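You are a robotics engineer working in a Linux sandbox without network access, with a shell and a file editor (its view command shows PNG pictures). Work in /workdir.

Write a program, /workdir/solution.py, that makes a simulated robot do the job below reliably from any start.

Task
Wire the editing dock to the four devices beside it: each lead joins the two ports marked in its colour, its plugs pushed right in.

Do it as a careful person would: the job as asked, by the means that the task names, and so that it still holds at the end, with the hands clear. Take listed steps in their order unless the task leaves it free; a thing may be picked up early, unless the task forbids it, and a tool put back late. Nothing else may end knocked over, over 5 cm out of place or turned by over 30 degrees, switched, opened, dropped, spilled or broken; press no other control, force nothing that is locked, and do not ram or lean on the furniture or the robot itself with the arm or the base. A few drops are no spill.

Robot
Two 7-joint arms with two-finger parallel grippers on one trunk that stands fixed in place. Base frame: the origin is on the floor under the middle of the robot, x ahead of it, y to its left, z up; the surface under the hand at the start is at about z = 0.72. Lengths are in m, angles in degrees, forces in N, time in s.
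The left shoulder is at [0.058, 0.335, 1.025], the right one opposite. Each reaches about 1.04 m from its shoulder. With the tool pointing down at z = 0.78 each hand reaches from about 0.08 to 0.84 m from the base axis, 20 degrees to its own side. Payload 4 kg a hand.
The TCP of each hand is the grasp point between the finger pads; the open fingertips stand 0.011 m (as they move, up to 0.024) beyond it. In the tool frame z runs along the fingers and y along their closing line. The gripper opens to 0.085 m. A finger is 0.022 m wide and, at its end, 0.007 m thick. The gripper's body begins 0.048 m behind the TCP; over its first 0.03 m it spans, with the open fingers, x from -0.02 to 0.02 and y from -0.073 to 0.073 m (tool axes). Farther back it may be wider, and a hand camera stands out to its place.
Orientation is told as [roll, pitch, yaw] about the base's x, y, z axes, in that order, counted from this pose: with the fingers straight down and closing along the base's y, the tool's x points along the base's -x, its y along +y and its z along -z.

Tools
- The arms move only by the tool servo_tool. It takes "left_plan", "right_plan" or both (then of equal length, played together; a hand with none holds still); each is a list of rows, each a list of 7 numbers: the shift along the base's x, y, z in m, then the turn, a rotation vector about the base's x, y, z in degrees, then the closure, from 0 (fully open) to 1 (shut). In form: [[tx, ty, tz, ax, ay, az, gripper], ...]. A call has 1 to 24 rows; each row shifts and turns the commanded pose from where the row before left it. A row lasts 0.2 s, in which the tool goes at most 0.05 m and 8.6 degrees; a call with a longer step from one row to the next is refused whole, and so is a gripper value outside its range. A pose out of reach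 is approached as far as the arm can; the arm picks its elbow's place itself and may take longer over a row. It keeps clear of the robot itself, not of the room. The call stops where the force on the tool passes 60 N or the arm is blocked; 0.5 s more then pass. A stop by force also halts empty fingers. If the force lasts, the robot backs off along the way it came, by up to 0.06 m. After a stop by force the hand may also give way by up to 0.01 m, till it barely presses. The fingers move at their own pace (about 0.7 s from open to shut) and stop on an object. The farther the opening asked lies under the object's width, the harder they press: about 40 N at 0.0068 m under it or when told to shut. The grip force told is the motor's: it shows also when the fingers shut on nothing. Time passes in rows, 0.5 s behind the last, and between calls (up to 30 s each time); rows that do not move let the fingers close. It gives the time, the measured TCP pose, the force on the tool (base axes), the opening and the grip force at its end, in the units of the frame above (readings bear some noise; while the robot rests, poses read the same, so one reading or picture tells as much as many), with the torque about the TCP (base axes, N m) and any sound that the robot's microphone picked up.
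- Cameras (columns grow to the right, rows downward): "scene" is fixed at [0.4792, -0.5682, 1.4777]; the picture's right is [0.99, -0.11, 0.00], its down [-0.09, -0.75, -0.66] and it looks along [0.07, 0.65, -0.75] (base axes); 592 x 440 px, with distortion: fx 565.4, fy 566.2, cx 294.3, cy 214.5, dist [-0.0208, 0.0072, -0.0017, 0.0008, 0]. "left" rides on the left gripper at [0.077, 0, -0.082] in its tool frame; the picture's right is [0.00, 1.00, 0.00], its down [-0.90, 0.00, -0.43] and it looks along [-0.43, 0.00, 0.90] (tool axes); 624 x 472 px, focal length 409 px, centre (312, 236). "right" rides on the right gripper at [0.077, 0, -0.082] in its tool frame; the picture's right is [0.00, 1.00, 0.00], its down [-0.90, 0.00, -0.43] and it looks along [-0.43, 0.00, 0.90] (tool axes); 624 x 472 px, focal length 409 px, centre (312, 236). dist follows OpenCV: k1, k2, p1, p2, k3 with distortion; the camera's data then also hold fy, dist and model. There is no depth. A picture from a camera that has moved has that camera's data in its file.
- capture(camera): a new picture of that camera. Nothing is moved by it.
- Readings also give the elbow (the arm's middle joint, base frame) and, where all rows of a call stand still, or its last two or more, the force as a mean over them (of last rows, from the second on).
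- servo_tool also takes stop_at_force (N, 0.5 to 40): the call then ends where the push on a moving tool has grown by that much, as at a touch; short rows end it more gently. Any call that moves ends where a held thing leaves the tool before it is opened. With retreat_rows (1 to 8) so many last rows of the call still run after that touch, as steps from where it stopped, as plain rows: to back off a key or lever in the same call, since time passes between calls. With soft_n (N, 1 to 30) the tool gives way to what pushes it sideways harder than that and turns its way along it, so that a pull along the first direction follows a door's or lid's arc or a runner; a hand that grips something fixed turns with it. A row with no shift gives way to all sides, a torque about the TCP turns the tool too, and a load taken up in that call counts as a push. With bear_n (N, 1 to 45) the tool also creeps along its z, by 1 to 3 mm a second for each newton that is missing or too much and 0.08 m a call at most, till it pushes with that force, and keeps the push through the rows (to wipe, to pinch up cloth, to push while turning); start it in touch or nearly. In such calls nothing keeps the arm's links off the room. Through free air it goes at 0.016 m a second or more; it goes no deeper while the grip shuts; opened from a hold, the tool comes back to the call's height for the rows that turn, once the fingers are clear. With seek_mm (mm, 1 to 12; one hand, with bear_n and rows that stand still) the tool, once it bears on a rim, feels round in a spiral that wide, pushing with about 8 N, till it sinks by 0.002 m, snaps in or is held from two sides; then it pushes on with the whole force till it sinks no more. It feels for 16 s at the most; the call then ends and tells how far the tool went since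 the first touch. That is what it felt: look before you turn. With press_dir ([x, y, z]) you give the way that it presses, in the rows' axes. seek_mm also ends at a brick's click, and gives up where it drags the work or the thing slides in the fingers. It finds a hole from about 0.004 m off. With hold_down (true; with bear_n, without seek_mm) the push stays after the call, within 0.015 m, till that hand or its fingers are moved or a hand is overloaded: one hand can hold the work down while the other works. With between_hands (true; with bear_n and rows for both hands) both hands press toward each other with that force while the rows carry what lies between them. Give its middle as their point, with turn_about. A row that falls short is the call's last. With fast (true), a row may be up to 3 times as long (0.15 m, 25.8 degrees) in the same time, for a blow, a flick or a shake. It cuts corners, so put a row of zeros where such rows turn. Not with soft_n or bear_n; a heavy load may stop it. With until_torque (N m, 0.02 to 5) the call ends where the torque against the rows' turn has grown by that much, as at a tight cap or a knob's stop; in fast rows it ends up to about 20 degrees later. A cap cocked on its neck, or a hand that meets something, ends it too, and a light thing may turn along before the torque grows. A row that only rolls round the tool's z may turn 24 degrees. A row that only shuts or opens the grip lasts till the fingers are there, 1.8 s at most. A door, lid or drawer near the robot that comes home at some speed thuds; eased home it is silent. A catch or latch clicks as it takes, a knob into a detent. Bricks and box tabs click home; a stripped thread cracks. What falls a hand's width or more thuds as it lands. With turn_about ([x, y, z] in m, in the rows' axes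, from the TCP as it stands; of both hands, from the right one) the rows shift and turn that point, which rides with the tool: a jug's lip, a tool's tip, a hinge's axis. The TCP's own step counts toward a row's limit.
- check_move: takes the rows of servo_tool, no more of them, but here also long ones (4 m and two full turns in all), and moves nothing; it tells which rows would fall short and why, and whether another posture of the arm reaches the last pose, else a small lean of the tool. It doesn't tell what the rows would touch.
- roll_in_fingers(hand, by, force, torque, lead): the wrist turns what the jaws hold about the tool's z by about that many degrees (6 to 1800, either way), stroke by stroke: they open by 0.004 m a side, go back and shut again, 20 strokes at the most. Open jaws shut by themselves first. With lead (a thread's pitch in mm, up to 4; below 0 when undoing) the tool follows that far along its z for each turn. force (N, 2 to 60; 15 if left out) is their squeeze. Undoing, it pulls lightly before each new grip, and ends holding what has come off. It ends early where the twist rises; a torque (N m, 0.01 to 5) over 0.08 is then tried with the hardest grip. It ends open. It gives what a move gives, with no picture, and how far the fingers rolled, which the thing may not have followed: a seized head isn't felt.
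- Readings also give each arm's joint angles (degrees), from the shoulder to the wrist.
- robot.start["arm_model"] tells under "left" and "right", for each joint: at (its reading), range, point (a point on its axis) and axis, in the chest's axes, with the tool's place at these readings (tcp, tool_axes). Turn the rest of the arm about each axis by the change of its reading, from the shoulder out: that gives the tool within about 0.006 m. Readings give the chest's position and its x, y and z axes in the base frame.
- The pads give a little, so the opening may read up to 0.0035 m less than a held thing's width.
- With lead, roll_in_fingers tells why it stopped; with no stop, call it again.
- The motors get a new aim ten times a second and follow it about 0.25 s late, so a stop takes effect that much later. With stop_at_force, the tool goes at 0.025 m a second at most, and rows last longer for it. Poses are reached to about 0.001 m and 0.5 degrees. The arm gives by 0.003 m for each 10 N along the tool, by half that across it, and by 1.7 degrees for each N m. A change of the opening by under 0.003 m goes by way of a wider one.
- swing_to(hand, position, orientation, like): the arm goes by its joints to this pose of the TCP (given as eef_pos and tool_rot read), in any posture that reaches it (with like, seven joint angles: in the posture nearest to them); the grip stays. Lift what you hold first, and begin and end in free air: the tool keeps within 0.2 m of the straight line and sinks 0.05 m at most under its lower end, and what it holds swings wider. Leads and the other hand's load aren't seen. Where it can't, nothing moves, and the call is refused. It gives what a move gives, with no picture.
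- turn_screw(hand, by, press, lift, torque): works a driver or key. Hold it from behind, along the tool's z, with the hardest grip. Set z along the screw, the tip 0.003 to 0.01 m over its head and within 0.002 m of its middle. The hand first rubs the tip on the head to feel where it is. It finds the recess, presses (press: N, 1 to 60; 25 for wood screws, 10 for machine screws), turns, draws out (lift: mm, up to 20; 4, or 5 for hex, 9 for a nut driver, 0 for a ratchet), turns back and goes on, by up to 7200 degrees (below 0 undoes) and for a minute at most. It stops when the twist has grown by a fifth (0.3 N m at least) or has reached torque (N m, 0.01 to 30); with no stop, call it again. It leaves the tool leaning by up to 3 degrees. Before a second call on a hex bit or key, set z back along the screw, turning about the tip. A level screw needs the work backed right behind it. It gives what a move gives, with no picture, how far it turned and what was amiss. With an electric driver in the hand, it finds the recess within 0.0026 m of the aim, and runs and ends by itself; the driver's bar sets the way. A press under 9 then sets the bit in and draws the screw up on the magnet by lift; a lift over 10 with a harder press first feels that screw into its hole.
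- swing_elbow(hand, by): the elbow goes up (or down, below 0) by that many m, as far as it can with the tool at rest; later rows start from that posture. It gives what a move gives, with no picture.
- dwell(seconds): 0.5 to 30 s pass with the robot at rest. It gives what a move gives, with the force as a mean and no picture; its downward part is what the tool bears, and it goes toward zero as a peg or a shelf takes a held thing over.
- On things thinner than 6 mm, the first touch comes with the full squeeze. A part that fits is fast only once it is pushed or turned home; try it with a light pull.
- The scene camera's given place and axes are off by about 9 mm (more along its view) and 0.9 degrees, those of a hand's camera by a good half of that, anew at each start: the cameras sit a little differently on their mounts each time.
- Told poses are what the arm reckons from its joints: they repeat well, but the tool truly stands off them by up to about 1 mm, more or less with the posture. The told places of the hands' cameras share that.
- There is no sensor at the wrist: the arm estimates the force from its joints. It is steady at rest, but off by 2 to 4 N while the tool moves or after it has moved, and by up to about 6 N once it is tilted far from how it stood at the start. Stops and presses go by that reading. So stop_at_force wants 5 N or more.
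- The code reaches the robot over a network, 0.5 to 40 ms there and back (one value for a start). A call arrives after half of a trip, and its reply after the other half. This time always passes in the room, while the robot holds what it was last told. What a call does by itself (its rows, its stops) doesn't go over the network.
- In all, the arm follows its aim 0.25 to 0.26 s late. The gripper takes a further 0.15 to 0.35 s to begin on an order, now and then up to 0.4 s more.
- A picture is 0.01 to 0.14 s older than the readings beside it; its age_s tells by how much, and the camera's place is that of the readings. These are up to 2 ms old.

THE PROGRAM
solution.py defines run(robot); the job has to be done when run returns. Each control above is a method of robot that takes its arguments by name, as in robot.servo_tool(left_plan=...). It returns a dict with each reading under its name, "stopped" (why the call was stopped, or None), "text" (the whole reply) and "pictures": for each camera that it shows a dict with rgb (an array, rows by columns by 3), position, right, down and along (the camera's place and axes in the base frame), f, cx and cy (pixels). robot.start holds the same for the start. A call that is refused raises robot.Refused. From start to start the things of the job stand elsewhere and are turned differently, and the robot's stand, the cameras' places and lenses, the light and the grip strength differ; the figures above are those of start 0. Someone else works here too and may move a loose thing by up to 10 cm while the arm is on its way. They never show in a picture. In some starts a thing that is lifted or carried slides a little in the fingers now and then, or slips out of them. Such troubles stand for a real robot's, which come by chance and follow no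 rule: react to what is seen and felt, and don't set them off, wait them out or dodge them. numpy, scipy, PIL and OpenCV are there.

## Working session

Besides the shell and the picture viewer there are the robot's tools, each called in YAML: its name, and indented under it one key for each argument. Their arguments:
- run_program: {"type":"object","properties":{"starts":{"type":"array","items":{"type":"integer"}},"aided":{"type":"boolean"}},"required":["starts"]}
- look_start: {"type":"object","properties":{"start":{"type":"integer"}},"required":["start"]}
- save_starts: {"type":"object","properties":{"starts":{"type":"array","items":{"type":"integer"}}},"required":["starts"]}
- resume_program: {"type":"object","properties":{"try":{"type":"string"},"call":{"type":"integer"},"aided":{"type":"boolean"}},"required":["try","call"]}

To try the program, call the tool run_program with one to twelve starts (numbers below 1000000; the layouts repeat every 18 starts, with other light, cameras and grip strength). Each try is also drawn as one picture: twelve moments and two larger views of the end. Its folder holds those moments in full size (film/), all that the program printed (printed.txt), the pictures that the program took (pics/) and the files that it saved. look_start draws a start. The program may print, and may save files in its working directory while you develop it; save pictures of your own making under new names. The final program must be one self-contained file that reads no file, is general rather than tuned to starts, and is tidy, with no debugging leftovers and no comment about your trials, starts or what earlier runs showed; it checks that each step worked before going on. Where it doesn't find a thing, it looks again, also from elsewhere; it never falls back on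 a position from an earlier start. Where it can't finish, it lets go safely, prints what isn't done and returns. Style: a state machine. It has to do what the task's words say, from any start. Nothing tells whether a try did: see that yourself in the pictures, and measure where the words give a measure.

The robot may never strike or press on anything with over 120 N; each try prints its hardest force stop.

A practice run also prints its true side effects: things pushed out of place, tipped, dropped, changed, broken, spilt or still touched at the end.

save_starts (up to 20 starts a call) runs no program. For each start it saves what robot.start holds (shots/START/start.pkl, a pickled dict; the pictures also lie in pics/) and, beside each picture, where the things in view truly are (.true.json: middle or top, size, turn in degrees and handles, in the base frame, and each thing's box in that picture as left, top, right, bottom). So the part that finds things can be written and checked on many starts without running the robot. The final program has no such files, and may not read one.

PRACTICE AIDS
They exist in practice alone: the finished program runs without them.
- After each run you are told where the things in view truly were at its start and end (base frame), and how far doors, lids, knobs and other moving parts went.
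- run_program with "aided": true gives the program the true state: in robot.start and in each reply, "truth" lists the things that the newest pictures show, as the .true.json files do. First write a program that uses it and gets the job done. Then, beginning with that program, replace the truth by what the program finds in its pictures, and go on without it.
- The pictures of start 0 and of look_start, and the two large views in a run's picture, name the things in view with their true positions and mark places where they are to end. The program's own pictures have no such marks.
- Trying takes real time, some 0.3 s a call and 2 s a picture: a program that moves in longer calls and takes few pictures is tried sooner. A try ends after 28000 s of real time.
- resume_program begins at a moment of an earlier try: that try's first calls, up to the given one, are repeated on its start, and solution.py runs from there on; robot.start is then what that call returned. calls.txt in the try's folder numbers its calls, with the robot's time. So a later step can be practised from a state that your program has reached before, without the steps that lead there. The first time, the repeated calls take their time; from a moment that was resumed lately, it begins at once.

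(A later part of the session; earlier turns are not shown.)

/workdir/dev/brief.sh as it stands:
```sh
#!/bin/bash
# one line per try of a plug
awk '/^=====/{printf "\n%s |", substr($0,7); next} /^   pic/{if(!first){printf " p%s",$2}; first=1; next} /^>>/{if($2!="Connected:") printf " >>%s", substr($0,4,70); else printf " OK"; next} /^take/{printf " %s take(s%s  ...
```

```bash
cd /workdir && cat src/b_view.py src/c_board.py src/d_plug.py
```

```text
# ---------------------------------------------------------------- pictures

class View:
    """A picture of a hand camera, with the camera's told pose and its mounting error."""

    def __init__(self, picture, opening, mount):
        self.focal = np.array([picture["f"], picture.get("fy", picture["f"])])
        self.centre = np.array([picture["cx"], picture["cy"]]) - 0.5
        rgb = picture["rgb"]
        if picture.get("dist") is not None:
            lens = np.array([[self.focal[0], 0, self.centre[0]], [0, self.focal[1], self.centre[1]], [0, 0, 1]])
            rgb = cv2.undistort(rgb, lens, np.array(picture["dist"], float))
        self.rgb = rgb.astype(np.float32)
        axes = np.array([picture["right"], picture["down"], picture["along"]]).T
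        self.told = np.eye(4)
        self.told[:3, :3] = Rotation.from_matrix(axes).as_matrix()
        self.told[:3, 3] = picture["position"]
        self.opening = opening
        self.mount = mount
        self.channels = {}

    @property
    def pose(self):
        return self.told @ self.mount

    def project(self, points, pose=None):
        """Pixels of points given in the base frame."""
        pose = self.pose if pose is None else pose
        local = (np.asarray(points) - pose[:3, 3]) @ pose[:3, :3]
        return local[..., :2] / np.maximum(local[..., 2:], 1e-3) * self.focal + self.centre

    def on_plane(self, pixels, height):
        """Where the rays through these pixels meet a level plane."""
        rays = np.c_[(pixels - self.centre) / self.focal, np.ones(len(pixels))] @ self.pose[:3, :3].T
        return self.pose[:3, 3] + rays * (height - self.pose[2, 3]) / np.minimum(rays[:, 2:], -1e-3)

    def inside(self, pixels, margin=4):
        size = np.array(self.rgb.shape[1::-1])
        return ((pixels >= margin) & (pixels < size - margin)).all(-1)

    def shows(self, pixels):
        """Which pixels lie in the picture and are not hidden by the fingers."""
        across, down = np.moveaxis((pixels - self.centre) / self.focal, -1, 0)
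        inner = self.opening / 2 / 0.135 - 0.02
        outer = self.opening / 2 / 0.10 + 0.16 + 1.8 * np.maximum(down - 0.27, 0)
        hidden = (down > 0.07 + self.opening) & (abs(across) > inner) & (abs(across) < outer)
        return self.inside(pixels) & ~hidden

    def channel(self, colour):
        """An image that is bright where the picture has this colour."""
        if colour not in self.channels:
            red, green, blue = cv2.split(self.rgb)
            self.channels[colour] = {"red": red - green, "blue": blue - red, "yellow": green - blue,
                                     "white": (red + green + blue) / 3}[colour]
        return self.channels[colour]


def tint(rgb, colour):
    """How surely each pixel is red, blue or yellow, from 0 to 1, whatever its brightness."""
    red, green, blue = cv2.split(np.log(cv2.GaussianBlur(rgb, (0, 0), 0.7) + 6))
    if colour == "red":
        level = np.minimum(red - green - 0.55, (red - green) - (green - blue) - 0.25)
    elif colour == "blue":
        level = blue - red - 0.48
    else:
        level = np.minimum(green - blue - 0.72, (green - blue) - (red - green) - 0.45)
    return np.clip(0.5 + level / 0.3, 0, 1)


def sample(image, pixels):
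    return map_coordinates(image, [pixels[..., 1], pixels[..., 0]], order=1, mode="nearest")


def image_normals(view, points, along, outward):
    """Pixels of points on edges, and the edges' outward normals in the picture."""
    pixels = view.project(points)
    tangent = unit(view.project(points + 1e-3 * along) - pixels)
    normals = np.stack([-tangent[:, 1], tangent[:, 0]], 1)
    side = ((view.project(points + 1e-3 * outward) - pixels) * normals).sum(1)
    return pixels, normals * np.where(side < 0, -1, 1)[:, None]


def slopes(image, pixels, normals, offsets):
    """How steeply the image falls along each normal, at half-pixel offsets from each pixel."""
    tangents = np.stack([-normals[:, 1], normals[:, 0]], 1)
    line = pixels[:, None] + offsets[None, :, None] * normals[:, None]
    profile = np.mean([sample(image, line + k * tangents[:, None]) for k in (-1, 0, 1)], 0)
    return -2 * gaussian_filter1d(profile, 1.6, axis=1, order=1)


def peaks(values, offsets):
    """Place and height of each row's highest value, between the samples."""
    k = np.clip(values.argmax(1), 1, len(offsets) - 2)
    before, top, after = (values[np.arange(len(values)), k + step] for step in (-1, 0, 1))
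    fraction = np.clip(0.5 * (before - after) / np.minimum(before - 2 * top + after, -1e-9), -1, 1)
    return offsets[k] + fraction * (offsets[1] - offsets[0]), top


# ---------------------------------------------------------------- finding the board by its port marks

def ring_outline():
    """Points on the edges of a port's coloured ring, and their directions away from the colour."""
    points, outward = [], []
    for (width, height), sign in ((RING_OUTER, 1), (RING_INNER, -1)):
        for side, part in product((-1, 1), np.linspace(-0.6, 0.6, 5)):
            points += [(0, side * width / 2, part * height / 2), (0, part * width / 2, side * height / 2)]
            outward += [(0, side * sign, 0), (0, 0, side * sign)]
    return np.array(points), np.array(outward, float)


RING_POINTS, RING_OUTWARD = ring_outline()
Sighting = namedtuple("Sighting", "view port points pixels normals")


def colour_spots(view, height):
    """Colour and level place of the patches that are about as large as a port's ring, with or without its plug."""
    spots = []
    for colour in ("red", "blue", "yellow"):
        mask = (tint(view.rgb, colour) > 0.5).astype(np.uint8)
        for contour in cv2.findContours(mask, cv2.RETR_LIST, cv2.CHAIN_APPROX_SIMPLE)[0]:
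            if cv2.contourArea(contour) < 4000:
                cv2.fillPoly(mask, [contour], 1)
        mask = cv2.morphologyEx(mask, cv2.MORPH_OPEN, cv2.getStructuringElement(cv2.MORPH_ELLIPSE, (9, 9)))
        _, _, stats, centres = cv2.connectedComponentsWithStats(mask)
        for (_, _, width, rows, _), place in zip(stats[1:], view.on_plane(centres[1:], height)):
            if 0.02 < max(width, rows) / view.focal[0] * np.linalg.norm(place - view.pose[:3, 3]) < 0.075:
                spots.append((colour, place[:2]))
    return spots


def spot_board(view, height):
    """A rough board pose from the pattern of the coloured rings, or None."""
    spots = colour_spots(view, height + PORT_HEIGHT)
    pairs = [(port, place) for port in PORTS for colour, place in spots if colour == port.colour]
    guesses = []
    for (port_a, a), (port_b, b) in combinations(pairs, 2):
        span = port_b.y - port_a.y
        if span == 0 or abs(np.linalg.norm(b - a) - abs(span)) > 0.008 + 0.08 * abs(span):
            continue
        left = (b - a) / span
        facing = (a - view.pose[:2, 3]) @ [left[1], -left[0]] > 0
        agreeing = {port: place for port, place in pairs
                    if np.linalg.norm(a + (port.y - port_a.y) * left - place) < 0.018}
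        if facing and len(agreeing) >= 3:
            guesses.append(agreeing)
    best, most = None, 4.9
    for guess in sorted(guesses, key=len, reverse=True)[:12]:
        left, origin = np.polyfit([port.y for port in guess], list(guess.values()), 1)
        board = frame((*origin, height), np.degrees(np.arctan2(-left[0], left[1])))
        votes = 1.5 * len(guess) + 0.5 * sum(sight_ring(view, board, port, 0.018) is not None for port in PORTS)
        if votes > most:
            best, most = board, votes
    return best


def sight_ring(view, board, port, slack):
    """The edges of one port's ring, looked for within slack of where the board's pose puts it."""
    points = apply(port_frame(port), RING_POINTS)
    outward = RING_OUTWARD @ board[:3, :3].T
    pixels, normals = image_normals(view, apply(board, points), np.cross(outward, board[:3, 0]), outward)
    if view.shows(pixels).mean() < 0.7:
        return None
    image = view.channel(port.colour)
    radius = int(slack * view.focal[0] / np.linalg.norm(apply(board, points[0]) - view.pose[:3, 3])) + 1
    shifts = np.mgrid[-radius:radius + 1, -radius:radius + 1].reshape(2, -1).T[:, None]
    contrast = sample(image, pixels + shifts - 1.5 * normals) - sample(image, pixels + shifts + 1.5 * normals)
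    pixels = pixels + shifts[np.clip(contrast, -20, 20).mean(1).argmax()]
    offsets = np.arange(-2.5, 2.6, 0.5)
    distance, strength = peaks(slopes(image, pixels, normals, offsets), offsets)
    good = view.shows(pixels) & (abs(distance) < 1.9) & (strength > max(2.5, 0.3 * np.median(strength)))
    if good.mean() < 0.5:
        return None
    return Sighting(view, port, points[good], (pixels + distance[:, None] * normals)[good], normals[good])


def fit_board(views, board, slack, calibrate=False):
    """Fit the board's pose, and if asked the camera's mounting error, to the rings in these views.

    Returns the pose, the mounting error and the sightings that agree with them.
    """
    mount, agreeing = views[0].mount, []
    if calibrate:
        spread = [0.05, 0.05, 0.02, 0.1] + [0.005] * 3 + [0.01] * 3
    else:
        spread = [slack, slack, 1e-5, slack]
    for reach in (slack, 0.002):
        sightings = [sight_ring(view, board, port, reach) for view in views for port in PORTS]
        sightings = [sighting for sighting in sightings if sighting]
        if not sightings:
            return board, mount, []

        def poses(steps):
            change = steps * spread
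            return board @ nudge([*change[:3], 0, 0, change[3]]), mount @ nudge(change[4:]) if calibrate else mount

        def misses(steps):
            pose, error = poses(steps)
            return [((s.view.project(apply(pose, s.points), s.view.told @ error) - s.pixels) * s.normals).sum(1)
                    for s in sightings]

        steps = least_squares(lambda x: np.concatenate(misses(x) + [x]), np.zeros(len(spread)),
                              loss="soft_l1", f_scale=1.0).x
        agreeing = [s for s, miss in zip(sightings, misses(steps)) if np.median(abs(miss)) < 1.2]
        board, mount = poses(steps)
        for view in views:
            view.mount = mount
    return board, mount, agreeing


# ---------------------------------------------------------------- finding plugs and cables

class Plan:
    """A view redrawn as a plan of a part of the board, one millimetre to the pixel."""

    STEP = 0.001

    def __init__(self, view, board, height, centre, reach, connected):
        self.corner = np.asarray(centre[:2]) - reach
        self.board = board
        count = int(2 * reach / self.STEP)
        grid = np.mgrid[:count, :count].transpose(1, 2, 0) * self.STEP + self.corner
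        pixels = view.project(apply(board, np.dstack([grid, np.full((count, count), height)])))
        hidden = np.zeros(view.rgb.shape[:2], np.uint8)
        boxes = [((x0, x1), (y0, y1), (0, top)) for x0, x1, y0, y1, top in OBSTACLES]
        boxes += [((-0.036, 0), (port.y - 0.012, port.y + 0.012), (0.025, 0.039)) for port in connected]
        for box in boxes:
            corners = view.project(apply(board, list(product(*box))))
            cv2.fillConvexPoly(hidden, cv2.convexHull(np.clip(corners, -5000, 5000).astype(np.int32)), 1)
        self.valid = view.shows(pixels) & (sample(hidden, pixels) == 0) & (grid[..., 0] < 0)
        self.rgb = cv2.remap(view.rgb, pixels.astype(np.float32), None, cv2.INTER_LINEAR)

    def mask(self, colour):
        """How surely each pixel shows a lead of this colour, from 0 to 1."""
        if not self.valid.any():
            return np.zeros(self.valid.shape, np.float32)
        if colour != "white":
            return tint(self.rgb, colour) * self.valid
        palest = self.rgb.min(2)
        filled = np.where(self.valid, palest, np.median(palest[self.valid]))
        ground = cv2.medianBlur(filled.astype(np.uint8), 55)
        neutral = palest > 0.68 * self.rgb.max(2)
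        return np.clip((palest / (ground + 3.0) - 1.2) / 0.3, 0, 1).astype(np.float32) * (neutral & self.valid)

    def at(self, image, points):
        """The image's values at points given in the base frame."""
        cells = (apply(inv(self.board), points)[..., :2] - self.corner) / self.STEP
        return sample(image, cells[..., ::-1]) * ((cells >= 0) & (cells < len(image))).all(-1)

    def pose(self, cell, heading, height):
        return self.board @ frame((*(self.corner + np.array(cell) * self.STEP), height), heading)


def plug_stencil(kind, heading):
    """Weights that add up to about 1 over a plug's mask: body and cable sleeve for, surroundings against."""
    x, y = np.mgrid[-32:33, -32:33] * Plan.STEP
    cos, sin = np.cos(np.radians(heading)), np.sin(np.radians(heading))
    along, across = x * cos + y * sin, abs(y * cos - x * sin)
    front, side = kind.length / 2, kind.width / 2
    body = (abs(along) < front - 0.001) & (across < side - 0.001)
    sleeve = (along < -front - 0.002) & (along > -front - 0.016) & (across < 0.002)
    flanks = (abs(along) < front + 0.008) & (across > side + 0.003) & (across < side + 0.008)
    shoulders = (abs(along) > front + 0.004) & (abs(along) < front + 0.009) & (across > 0.0055) & (across < side + 0.003)
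    beyond = (along > front + 0.004) & (along < front + 0.016) & (across < 0.002)
    parts = ((body, 0.85), (sleeve, 0.15), (flanks, -0.6), (shoulders, -0.25), (beyond, -0.1))
    return sum(part * weight / part.sum() for part, weight in parts).astype(np.float32)


def spot_plugs(plan, colour, kind):
    """Rough poses of the plugs of this colour that lie in the plan, the surest first."""
    mask = plan.mask(colour).astype(np.float32)
    headings = np.arange(-180, 180, 7.5)
    scores = np.array([cv2.filter2D(mask, -1, plug_stencil(kind, heading), borderType=cv2.BORDER_CONSTANT)
                       for heading in headings])
    thick = cv2.morphologyEx(mask, cv2.MORPH_OPEN, cv2.getStructuringElement(cv2.MORPH_ELLIPSE, (9, 9)))
    best, found = scores.max(0) * (cv2.blur(thick, (15, 15)) > 0.35), []
    while best.max() > 0.45:
        cell = np.unravel_index(best.argmax(), best.shape)
        middle = plan.pose(cell, headings[scores[:, cell[0], cell[1]].argmax()], kind.height / 2)
        found.append(middle @ frame((kind.length / 2, 0, 0)))
        cv2.circle(best, (int(cell[1]), int(cell[0])), 22, 0, -1)
    return found


def trace_cable(plan, colour, start):
    """Poses (base frame) 5 mm apart along a cable, from a pose that lies on it and points along it."""
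    mask = cv2.GaussianBlur(plan.mask(colour).astype(np.float32), (0, 0), 1.5)
    ahead = np.outer(np.arange(0.003, 0.026, 0.002), (1, 0, 0))
    poses = [start]
    while len(poses) < 80:
        options = [poses[-1] @ frame(heading=turn) for turn in range(-30, 31, 3)]
        scores = [plan.at(mask, apply(option, ahead)).mean() for option in options]
        if max(scores) < 0.15:
            break
        poses.append(options[int(np.argmax(scores))] @ frame((0.005, 0, 0)))
    return poses


def box_outline(eye, middle, size, radius):
    """Points on the outline of a rounded box seen from eye, with their edge and outward directions."""
    half, rows = np.array(size) / 2 - radius, []
    for axis, signs in product(range(3), product((-1, 1), repeat=2)):
        along = np.eye(3)[axis]
        faces = np.roll(np.eye(3), -axis, 0)[1:] * np.array(signs)[:, None]
        edge = middle + faces.sum(0) * half
        if np.prod(faces @ (eye - edge)) < 0:
            outward = unit(np.cross(along, eye - edge))
            outward *= np.sign(outward @ faces.sum(0))
            for part in np.linspace(-0.9, 0.9, 2 + int(half[axis] / 0.0009)):
                rows.append((edge + part * half * along + radius * outward, along, outward))
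    return np.array(rows)


def plug_outline(view, plug, kind):
    """The outlines of a plug's body and of its metal tip, as far as this view sees them."""
    eye = apply(inv(plug), view.pose[:3, 3])
    middle, size = np.array([-kind.length / 2, 0, 0]), np.array([kind.length, kind.width, kind.height])
    body = box_outline(eye, middle, size, EDGE_RADIUS)
    sleeve = np.outer(np.linspace(-kind.length, -kind.length - RELIEF - 0.005, 12), (1, 0, 0))
    gaps = np.linalg.norm(np.cross(sleeve[:, None] - eye, unit(body[:, 0] - eye)), axis=2).min(0)
    tip = box_outline(eye, np.array([kind.tip / 2, 0, 0]), (kind.tip, kind.tip_width, kind.tip_height), 0.0004)
    rays = tip[:, None, 0] + unit(eye - tip[:, None, 0]) * np.linspace(0, 0.03, 31)[:, None]
    covered = (abs(rays - middle) < size / 2 + 0.0002).all(2).any(1)
    return body[gaps > 0.004], tip[~covered]


class Outline:
    """One part of a plug's outline in one view, and the image in which it shows best."""

    def __init__(self, view, plug, rows, colour):
        self.view, self.points = view, rows[:, 0]
        self.image, self.signed = view.channel(colour), colour != "white"
        self.flank = (abs(rows[:, 2, 1]) > 0.7) & self.signed
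        along, outward = rows[:, 1] @ plug[:3, :3].T, rows[:, 2] @ plug[:3, :3].T
        self.pixels, self.normals = image_normals(view, apply(plug, self.points), along, outward)

    def contrast(self, fall):
        return fall if self.signed else np.maximum(fall, -0.8 * fall)

    def scores(self, poses, blur):
        """For each pose, roughly how many of the points have an edge under them."""
        pixels = self.view.project(np.einsum("nij,kj->nki", poses[:, :3, :3], self.points) + poses[:, None, :3, 3])
        fall = sample(self.image, pixels - blur * self.normals) - sample(self.image, pixels + blur * self.normals)
        return np.tanh(self.contrast(fall) / 15).sum(1)

    def snap(self, reach):
        """Move the pixels onto the nearest edges in the image."""
        offsets = np.arange(-reach, reach + 0.1, 0.5)
        distance, strength = peaks(self.contrast(slopes(self.image, self.pixels, self.normals, offsets)), offsets)
        self.found = self.view.inside(self.pixels) & (strength > 2) & (abs(distance) < reach - 0.5)
        self.pixels = self.pixels + distance[:, None] * self.normals

    def misses(self, plug, shading):
        """How far the pose puts the points from their edges. Shade makes flanks look a little narrow."""
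        offset = ((self.view.project(apply(plug, self.points)) - self.pixels) * self.normals).sum(1)
        return (offset - shading * self.flank)[self.found]


def fit_plug(views, plug, colour, kind, spread):
    """Fit a plug's pose to its outline in the views.

    spread tells how far off the given pose may be: three shifts (m), then roll, pitch and heading (degrees).
    Returns the pose and the share of the body's outline that was seen where the pose puts it.
    """
    spread = np.r_[spread[:3], np.radians(spread[3:])]
    middle = frame((-kind.length / 2, 0, 0))

    def pose_of(steps):
        return plug @ middle @ nudge(steps[:6] * spread) @ inv(middle)

    def outlines(pose):
        parts = [(view, *plug_outline(view, pose, kind)) for view in views]
        return ([Outline(view, pose, body, colour) for view, body, _ in parts],
                [Outline(view, pose, tip, "white") for view, _, tip in parts if len(tip)])

    steps, draws = np.zeros(7), np.random.default_rng(0)
    bodies, tips = outlines(plug)
    count = sum(len(body.points) for body in bodies)
    for width, blur in ((1.0, 3.0), (0.4, 2.0), (0.2, 1.5)):
        trials = np.vstack([steps, steps + width * np.c_[draws.standard_normal((500, 6)), np.zeros(500)]])
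        poses = np.array([pose_of(trial) for trial in trials])
        scores = sum(part.scores(poses, blur) for part in bodies + tips) / count
        steps = trials[(scores - 0.006 * (trials ** 2).sum(1)).argmax()]

    for reach in (4, 3, 3):
        bodies, tips = outlines(pose_of(steps))
        for part in bodies + tips:
            part.snap(reach)

        def costs(trial):
            pose = pose_of(trial)
            return np.r_[np.concatenate([weight * np.arcsinh(part.misses(pose, 1.5 * trial[6]) / 0.5)
                                         for parts, weight in ((bodies, 1), (tips, 0.5)) for part in parts]), 2.5 * trial]

        steps = least_squares(costs, steps).x
    pose = pose_of(steps)
    seen = sum((abs(body.misses(pose, np.clip(1.5 * steps[6], 0, 1.2))) < 1).sum() for body in bodies)
    return pose, float(seen / sum(len(body.points) for body in bodies))
```

```bash
cd /workdir && cat src/e_arm.py src/z_dev.py dev/show.py dev/use.py; ls runs; ls runs/014_start22 | head -50
```

```text
# ---------------------------------------------------------------- the arms

FINGERTIP = 0.0235
WRIST = np.array([0, 0, 0.333])
CAMERA = np.array([-0.077, 0, 0.1055])
CAMERA_AXIS = np.array([0.43, 0, -0.903])
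WIDE_OPEN = 0.085
NEAREST, EASY, FARTHEST = 0.265, 0.70, 0.725
ACROSS = 0.22

# With the wrist turned over, the last joint is in mid-range and the hand can face either way along the board.
TURNED_WRIST = [-25, 32, -62, 83, -150, -82, -40]
PLAIN_WRIST = [-25, 32, -62, 83, 30, 82, 140]


class Interrupted(Exception):
    """A move was stopped or fell short."""


class Arm:
    """One arm with its gripper and camera. Poses are those of the hand frame, as its camera tells places."""

    def __init__(self, robot, side):
        self.robot, self.side = robot, side
        self.sign = 1 if side == "left" else -1
        self.reading = robot.start
        model = robot.start["arm_model"][side]
        self.shoulder = robot.start["chest position"] + model["point"][1] @ np.array(robot.start["chest axes"])
        self.closure = 0.0
        self.bias = np.zeros(3)
        self.mount = np.eye(4)
        self.board_height = None
        self.heard = ""

    @property
    def pose(self):
        roll, pitch, yaw = self.reading[self.side + "_tool_rot"]
        return frame(self.reading[self.side + "_eef_pos"] + self.bias, yaw, -pitch, roll) @ frame((0, 0, -FINGERTIP))

    @property
    def opening(self):
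        return self.reading[self.side + "_grip_width"]

    def stretch(self, pose):
        """How far the wrist is from the shoulder at this pose."""
        return np.linalg.norm(apply(pose, WRIST) - self.shoulder)

    def reaches(self, pose):
        """Whether the hand gets to this pose without coming near the other arm."""
        return NEAREST - 0.012 < self.stretch(pose) < FARTHEST and self.sign * pose[1, 3] > -ACROSS

    def nearest_reachable(self, pose, lean=0):
        """The pose brought within reach: leaned away from the shoulder by up to lean degrees, then shifted level."""
        axis = unit(np.cross((0, 0, 1), apply(pose, WRIST) - self.shoulder))
        pose = pose.copy()
        for _ in range(lean):
            if self.stretch(pose) < NEAREST:
                pose[:3, :3] = Rotation.from_rotvec(axis, degrees=True).as_matrix() @ pose[:3, :3]
        out = apply(pose, WRIST) - self.shoulder
        radius = np.sqrt(np.clip(out @ out, NEAREST ** 2, FARTHEST ** 2) - out[2] ** 2)
        return frame((*(unit(out[:2]) * radius - out[:2]), 0)) @ pose

    def look(self):
        return View(self.robot.capture(camera=self.side)["pictures"][self.side], self.opening, self.mount)

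    def play(self, rows, **options):
        """Run rows of shift and turn with the present grip. Returns why they stopped, or None."""
        plan = [[*map(float, row), self.closure] for row in rows]
        self.reading = self.robot.servo_tool(**{self.side + "_plan": plan}, **options)
        self.heard += " ".join(line for line in self.reading["text"].split("\n") if line.startswith("heard"))
        return self.reading["stopped"]

    def move(self, *poses, step=0.045, turn=8.0):
        """Go through the poses in straight lines, by at most step (m) and turn (degrees) a row."""
        rows, last = [], self.pose
        for pose in poses:
            shift = apply(pose, (0, 0, FINGERTIP)) - apply(last, (0, 0, FINGERTIP))
            twist = Rotation.from_matrix(pose[:3, :3] @ last[:3, :3].T).as_rotvec(degrees=True)
            count = int(max(np.linalg.norm(shift) / step, np.linalg.norm(twist) / turn)) + 1
            rows += [np.r_[shift, twist] / count] * count
            last = pose
        for first in range(0, len(rows), 24):
            stopped = self.play(rows[first:first + 24])
            if stopped:
                raise Interrupted(stopped)

    def settle(self, pose, step=0.01):
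        """Go to a pose, and correct what the arm missed it by."""
        for _ in range(3):
            self.move(pose, step=step)
            miss = inv(pose) @ self.pose
            if np.linalg.norm(miss[:3, 3]) < 0.0009 and abs(angles(miss)).max() < 0.8:
                return
        if np.linalg.norm(miss[:3, 3]) > 0.004 or abs(angles(miss)).max() > 3:
            raise Interrupted("the pose is out of reach")

    def grip(self, opening):
        self.closure = float(np.clip(1 - opening / WIDE_OPEN, 0, 1))
        self.play(np.zeros((3, 6)))

    def get_ready(self):
        """Swing to the working posture in front of the shoulder."""
        place = (self.shoulder + (0.43, -0.085 * self.sign, 0.025)).tolist()
        for posture in (TURNED_WRIST, PLAIN_WRIST, TURNED_WRIST):
            try:
                self.reading = self.robot.swing_to(hand=self.side, position=place, orientation=[0, 0, 0], like=posture)
            except self.robot.Refused:
                continue
            if posture is TURNED_WRIST and not self.reading["stopped"]:
                return

    def wrist_flipped(self):
        return self.reading[self.side + "_joint angles"][5] > -10

    def elbow_out(self):
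        """Lower an elbow that has crept up, which keeps the wrist bent and so quick to turn."""
        line = unit(apply(self.pose, WRIST) - self.shoulder)
        elbow = self.reading[self.side + "_elbow"] - self.shoulder
        elbow = elbow - line * (elbow @ line)
        outward = self.sign * elbow @ unit(np.cross((0, 0, 1), line)) / np.linalg.norm(elbow)
        if 0.05 < outward < 0.55:
            self.reading = self.robot.swing_elbow(hand=self.side, by=float(0.68 * np.linalg.norm(elbow) - elbow[2]))

    def rise(self, height):
        """Draw the hand up along its fingers, if it is under this height."""
        pose = self.pose
        if pose[2, 3] < height - 0.003:
            self.move(pose @ frame((0, 0, (height - pose[2, 3]) / pose[2, 2])), step=0.03)

    def park(self):
        self.move(frame(self.shoulder + (0.34, 0.04 * self.sign, 0)))


def gripper_points(opening):
    """Points on the gripper and its camera, in the hand frame."""
    half = opening / 2
    heights = np.arange(0, 0.14, 0.005)
    widths = np.interp(heights, (0, 0.02, 0.051, 0.095, 0.11, 0.135),
                       (half + 0.008, half + 0.012, half + 0.031, max(0.067, half + 0.031), 0.067, 0.045))
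    depths = np.interp(heights, (0, 0.03, 0.051, 0.1, 0.115), (0.011, 0.012, 0.02, 0.02, 0.038))
    body = [(x * depth, y * width, z) for z, width, depth in zip(heights, widths, depths)
            for x, y in product((-1, 0, 1), np.linspace(-1, 1, 9))]
    return np.vstack([body, CAMERA + list(product(np.linspace(-0.022, 0.022, 4), repeat=3))])


def clearance(hand, points):
    """The least distance from the gripper's points to the devices and handles, for a pose in the board frame."""
    x, y, z = apply(hand, points).T[..., None]
    x0, x1, y0, y1, top = OBSTACLES.T
    return np.maximum.reduce([x0 - x, x - x1, y0 - y, y - y1, z - top]).min()


def aim_camera(target, distance, heading, pitch, roll):
    """The hand's pose that puts the target in the middle of its picture."""
    return frame(target, heading, pitch, roll) @ frame(-CAMERA - distance * CAMERA_AXIS)


# ======== development logging ========
import pickle, time as _time
np.set_printoptions(precision=4, suppress=True, linewidth=200)
_KINDS={17:USB_A,14:USB_C,21:HDMI,15:RJ45}
_S={'n':0,'state':'','job':None,'truth':None,'calls':0}
_log=open('log.txt','w')
def _p(*a): print(*a,file=_log,flush=True)
def _fmt(D): return '%s %s'%((D[:3,3]*1e3).round(1),angles(D).round(1))
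class _Proxy:
    def __init__(s,r): s._r=r; s.start=r.start; s.Refused=r.Refused; s.last=r.start
    def __getattr__(s,name):
        f=getattr(s._r,name)
        def call(**kw):
            out=f(**kw); _S['calls']+=1
            if name=='capture':
                _S['n']+=1; job=_S['job']; _S['truth']=out.get('truth')
                arm=[a for a in job.arms if a.side==kw['camera']][0]
                pickle.dump(dict(pictures=out['pictures'],truth=out.get('truth'),read={k:v for k,v in s.last.items() if k not in('pictures','arm_model')},tag=_S['state'],
                    extra=dict(board=None if job.board is None else job.board.copy(),mount=arm.mount,hand=arm.pose,bias=arm.bias,held=job.held,plug=job.plug,port=job.port and STEPS.index(job.port),done=[STEPS.index(p) for p in job.done])),open('cap_%03d.pkl'%_S['n'],'wb'))
                _p('   pic',_S['n'],kw['camera'])
            else:
                s.last=out
                extra=[l for l in out['text'].split('\n') if not l.startswith(('stops so','stopped','time','left_','right_','chest','left j','right j'))]
                side='left' if 'left_plan' in kw or kw.get('hand')=='left' else 'right'
                F=np.array(out[side+'_wrist_force'])
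                if out['stopped'] or extra or np.linalg.norm(F)>5: _p('   call',_S['calls'],side,'F',F,'w',out[side+'_grip_width'],(out['stopped'] or '')[:150],extra)
            return out
        return call
def _near(P,colour):
    best=None
    for t in _S['truth'] or []:
        if t['name']==colour+' plug':
            k=_KINDS[round(t['size'][0]*1000)]
            T=frame(t['centre'],t['yaw']+90,t['tilt']-90)@frame((t['size'][2]/2-k.tip,0,0)); T[:3,3]+=_S['job'].arm.bias
            if best is None or np.linalg.norm(T[:3,3]-P[:3,3])<np.linalg.norm(best[:3,3]-P[:3,3]): best=T
    return '' if best is None else 'err '+_fmt(inv(best)@P)
_fit_plug=fit_plug
def fit_plug(views,plug,colour,kind,spread):
    P,seen=_fit_plug(views,plug,colour,kind,spread)
    _p('   fit',colour,kind.name,len(views),'seen %.2f'%seen,'at',_fmt(inv(_S['job'].board)@P),'moved',_fmt(inv(plug)@P),_near(P,colour)); return P,seen
_fit_board=fit_board
def fit_board(views,board,slack,calibrate=False):
    B,M,r=_fit_board(views,board,slack,calibrate)
    _p('   board',len(r),'rings',_fmt(inv(board)@B),*(['abs',_fmt(B),'mount',_fmt(M)] if calibrate else [])); return B,M,r
def _wrap(name):
    f=getattr(Wiring,name)
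    def g(self):
        _S['state']=name
        if name in('next_port','carry','aim'):
            pickle.dump(dict(state=name,board=self.board,arm=self.arms.index(self.arm),arms=[(a.mount,a.bias,a.board_height,a.closure) for a in self.arms],done=[STEPS.index(p) for p in self.done],
                tries=[self.tries[p] for p in STEPS],port=self.port and STEPS.index(self.port),held=self.held,start={k:self.robot.start[k] for k in('arm_model','chest position','chest axes')},calls=_S['calls']),open('state_%03d.pkl'%_S['calls'],'wb'))
        if name=='find_plug': _p('=====',self.port.name,'try',self.tries[self.port])
        info=''
        if name=='take': info='slide %.0f aside %.0f tilt %.0f roll %.0f'%((inv(self.grasp.beside)@self.grasp.landing)[0,3]*1e3,(inv(level(self.plug))@self.grasp.final)[1,3]*1e3,angles(self.grasp.final)[1],angles(self.grasp.beside)[2])
        if name in('carry','insert'): info='w %.4f held %s'%(self.arm.opening,_fmt(self.held))
        if name=='carry': info+=' dev '+_fmt(inv(self.board@self.grasp.final)@self.arm.pose)
        if name=='release': info='plug at '+_fmt(inv(self.board@port_frame(self.port))@self.arm.pose@self.held)+' stretch %.3f'%self.arm.stretch(self.arm.pose)
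        if name=='next_port' and not self.done: info='bias %s'%[(a.bias*1e3).round(1) for a in self.arms]
        _p(name,self.arm.side if self.arm else '','t=%.0f c=%d'%(self.robot.last['time'],_S['calls']),info,*([np.round(self.robot.last[self.arm.side+'_joint angles']).astype(int)[[2,5,6]]] if name in('take','aim','insert') else []))
        return f(self)
    g.__name__=name; setattr(Wiring,name,g)
for _n in [n for n,f in vars(Wiring).items() if callable(f) and f.__code__.co_argcount==1 and not f.__code__.co_flags&4 and n not in('run','holds_plug','held_plug','withdraw')]: _wrap(_n)
_print=print
def print(*a,**k):
    if 'file' in k: return _print(*a,**k)
    _print('>>',*a,file=_log,flush=True)
    if not str(a[0]).startswith('Connected'): _print(*a)
def run(robot):
    proxy=_Proxy(robot); st=globals().get('_RESUME')
    if st: proxy.start={**robot.start,**st['start']}
    job=_S['job']=Wiring(proxy)
    if st:
        job.board=st['board']; job.arm=job.arms[st['arm']]; job.done={STEPS[i] for i in st['done']}; job.tries=dict(zip(STEPS,st['tries'])); job.held=st['held']; _S['calls']=st['calls']
        job.port=None if st['port'] is None else STEPS[st['port']]
        for a,x in zip(job.arms,st['arms']): a.mount,a.bias,a.board_height,a.closure=x
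        job.get_ready=getattr(job,st['state'])
    if globals().get('_STOP') is not None:
        orig=job.next_port
        def next_port():
            if STEPS[_STOP] in job.done:
                for y in(-0.19,0.19):
                    pose=frame((-0.13,y,0.26),0,0); job.choose_arm(pose); job.travel(pose); job.arm.look()
                return None
            return orig()
        job.next_port=next_port
    job.run()
import sys,glob,pickle,cv2,numpy as np
d=sys.argv[1]; fs=sorted(glob.glob(d+'/cap*.pkl'))
idx=[int(a) for a in sys.argv[2:]] or range(1,len(fs)+1)
ims=[]
for i in idx:
    r=pickle.load(open(fs[i-1],'rb')); p=list(r['pictures'].values())[0]
    im=cv2.resize(p["rgb"][:,:,::-1],(468,354),interpolation=cv2.INTER_AREA); im=np.clip((im/255.)**0.75*255,0,255).astype('uint8'); cv2.putText(im,str(i),(10,30),0,1,(0,255,255),2); ims.append(im)
while len(ims)%3: ims.append(ims[0]*0)
cv2.imwrite('view/a.png',np.vstack([np.hstack(ims[i:i+3]) for i in range(0,len(ims),3)]))
import glob,pickle,json,time,sys,os
for _f in sorted(glob.glob('/workdir/src/[a-y]_*.py')): exec(compile(open(_f).read(),_f,'exec'))
np.set_printoptions(precision=4,suppress=True,linewidth=170)
def loadv(f,mount=None):
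    r=pickle.load(open(f,'rb')); c=list(r['pictures'])[0]
    v=View(r['pictures'][c],r['read'][c+'_grip_width'] if c!='scene' else 0.2,np.eye(4) if mount is None else mount); v.cam=c; v.read=r['read']; v.truth=r.get('truth'); v.tag=r.get('tag'); v.extra=r.get('extra'); v.file=f
    return v
def disp(v,g=0.7): return np.ascontiguousarray(np.clip((v.rgb[...,::-1]/255.)**g*255,0,255).astype('uint8'))
def sheet(ims,cols,name='view/a.png'):
    ims=list(ims)
    while len(ims)%cols: ims.append(ims[0]*0)
    cv2.imwrite('/workdir/'+name,np.vstack([np.hstack(ims[i:i+cols]) for i in range(0,len(ims),cols)]))
def line3(im,v,P,col,s=1,o=(0,0)):
    q=((v.project(P)+0.5-o)*s-0.5)
    cv2.polylines(im,[np.round(q*16).astype(np.int32)],False,col,1,cv2.LINE_AA,4)
KINDS={17:USB_A,14:USB_C,21:HDMI,15:RJ45}
def true_plugs(truth):
    out=[]
    for t in truth or []:
        if 'plug' in t['name']:
            k=KINDS[round(t['size'][0]*1000)]
            out.append((t['name'].split()[0],k,frame(t['centre'],t['yaw']+90)@frame((t['size'][2]/2-k.tip,0,0)),t['tilt']))
    return out
def draw_plug(im,v,P,k,col=(0,255,0),s=1,o=(0,0)):
    pts=np.concatenate(plug_outline(v,P,k))[:,0]
    for q in (v.project(apply(P,pts))+0.5-o)*s-0.5: cv2.circle(im,tuple(np.round(q*16).astype(int)),12,col,-1,cv2.LINE_AA,4)
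def crop_plug(v,P,k,r=70,s=2,extra=()):
    c=v.project(apply(P,[-k.length/2,0,0])).astype(int); o=np.clip(c-r,0,[624-2*r,472-2*r])
    im=cv2.resize(disp(v)[o[1]:o[1]+2*r,o[0]:o[0]+2*r],None,fx=s,fy=s,interpolation=cv2.INTER_CUBIC)
    for Q in extra: draw_plug(im,v,Q,k,(255,0,255),s,o)
    draw_plug(im,v,P,k,(0,255,0),s,o); return im
def rel(A,B):
    D=inv(A)@B; return '%s %s'%((D[:3,3]*1e3).round(1),angles(D).round(1))
002_start1
003_start0
004_start0
005_start0
006_start0
007_start0
008_start0
009_start0
009_start1
010_start1
010_start14
010_start5
011_start0
012_start0
013_start19
013_start20
013_start21
014_start22
calls.txt
cap_001.pkl
cap_002.pkl
cap_003.pkl
cap_004.pkl
cap_005.pkl
cap_006.pkl
cap_007.pkl
cap_008.pkl
cap_009.pkl
cap_010.pkl
cap_011.pkl
cap_012.pkl
cap_013.pkl
cap_014.pkl
cap_015.pkl
cap_016.pkl
cap_017.pkl
cap_018.pkl
cap_019.pkl
cap_020.pkl
cap_021.pkl
cap_022.pkl
cap_023.pkl
cap_024.pkl
cap_025.pkl
cap_026.pkl
cap_027.pkl
cap_028.pkl
cap_029.pkl
cap_030.pkl
cap_031.pkl
cap_032.pkl
cap_033.pkl
cap_034.pkl
cap_035.pkl
cap_036.pkl
cap_037.pkl
cap_038.pkl
cap_039.pkl
cap_040.pkl
cap_041.pkl
cap_042.pkl
cap_043.pkl
cap_044.pkl
cap_045.pkl
cap_046.pkl
cap_047.pkl
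cap_048.pkl
cap_049.pkl
```

```bash
cd /workdir && bash dev/brief.sh runs/014_start22; ls runs/014_start22/state_*; grep -n "=====" -A1 runs/014_start22/log.txt | head -60
```

```text
 p1
dock (white) try 1 | p16 left take(s0 a16 t15 r-10) OK
preview screen try 1 | p21 right take(s-0 a-16 t28 r10) OK
place aside try 1 | p26 right take(s12 a0 t15 r0)
picture server try 1 | p29 right take(s12 a0 t15 r0) OK
dock (yellow) try 1 | p35 left take(s12 a0 t15 r0) OK
backup unit try 1 | p40 left take(s0 a0 t15 r0) OK
dock (red) try 1 | p46 left take(s12 a-0 t15 r0) OK
dock (blue) try 1 | p51 right take(s12 a0 t15 r0) OK
card reader try 1 | p57 left take(s12 a0 t15 r0) OK inspect >>The plug of the backup unit is not right in.
backup unit try 2 | p68 left take(s-0 a0 t22 r0) OK inspect >>All four leads are connected.

runs/014_start22/state_039.pkl
runs/014_start22/state_050.pkl
runs/014_start22/state_052.pkl
runs/014_start22/state_061.pkl
runs/014_start22/state_074.pkl
runs/014_start22/state_075.pkl
runs/014_start22/state_085.pkl
runs/014_start22/state_098.pkl
runs/014_start22/state_108.pkl
runs/014_start22/state_109.pkl
runs/014_start22/state_121.pkl
runs/014_start22/state_132.pkl
runs/014_start22/state_134.pkl
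runs/014_start22/state_143.pkl
runs/014_start22/state_155.pkl
runs/014_start22/state_157.pkl
runs/014_start22/state_169.pkl
runs/014_start22/state_181.pkl
runs/014_start22/state_182.pkl
runs/014_start22/state_191.pkl
runs/014_start22/state_203.pkl
runs/014_start22/state_205.pkl
runs/014_start22/state_219.pkl
runs/014_start22/state_239.pkl
runs/014_start22/state_240.pkl
runs/014_start22/state_249.pkl
runs/014_start22/state_259.pkl
runs/014_start22/state_270.pkl
runs/014_start22/state_271.pkl
runs/014_start22/state_282.pkl
22:===== dock (white) try 1
23-find_plug left t=61 c=39 
--
46:===== preview screen try 1
47-find_plug left t=94 c=61 
--
70:===== place aside try 1
71-find_plug right t=129 c=85 
--
84:===== picture server try 1
85-find_plug right t=148 c=98 
--
111:===== dock (yellow) try 1
112-find_plug right t=181 c=121 
--
135:===== backup unit try 1
136-find_plug left t=215 c=143 
--
163:===== dock (red) try 1
164-find_plug left t=262 c=169 
--
188:===== dock (blue) try 1
189-find_plug left t=290 c=191 
--
218:===== card reader try 1
219-find_plug right t=331 c=219 
--
277:===== backup unit try 2
278-find_plug right t=397 c=259 
```

```bash
cd /workdir && python dev/show.py runs/014_start22 1 16 21 26 29 35 40 46 51 57 59 68
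```

```text
(no output)
```

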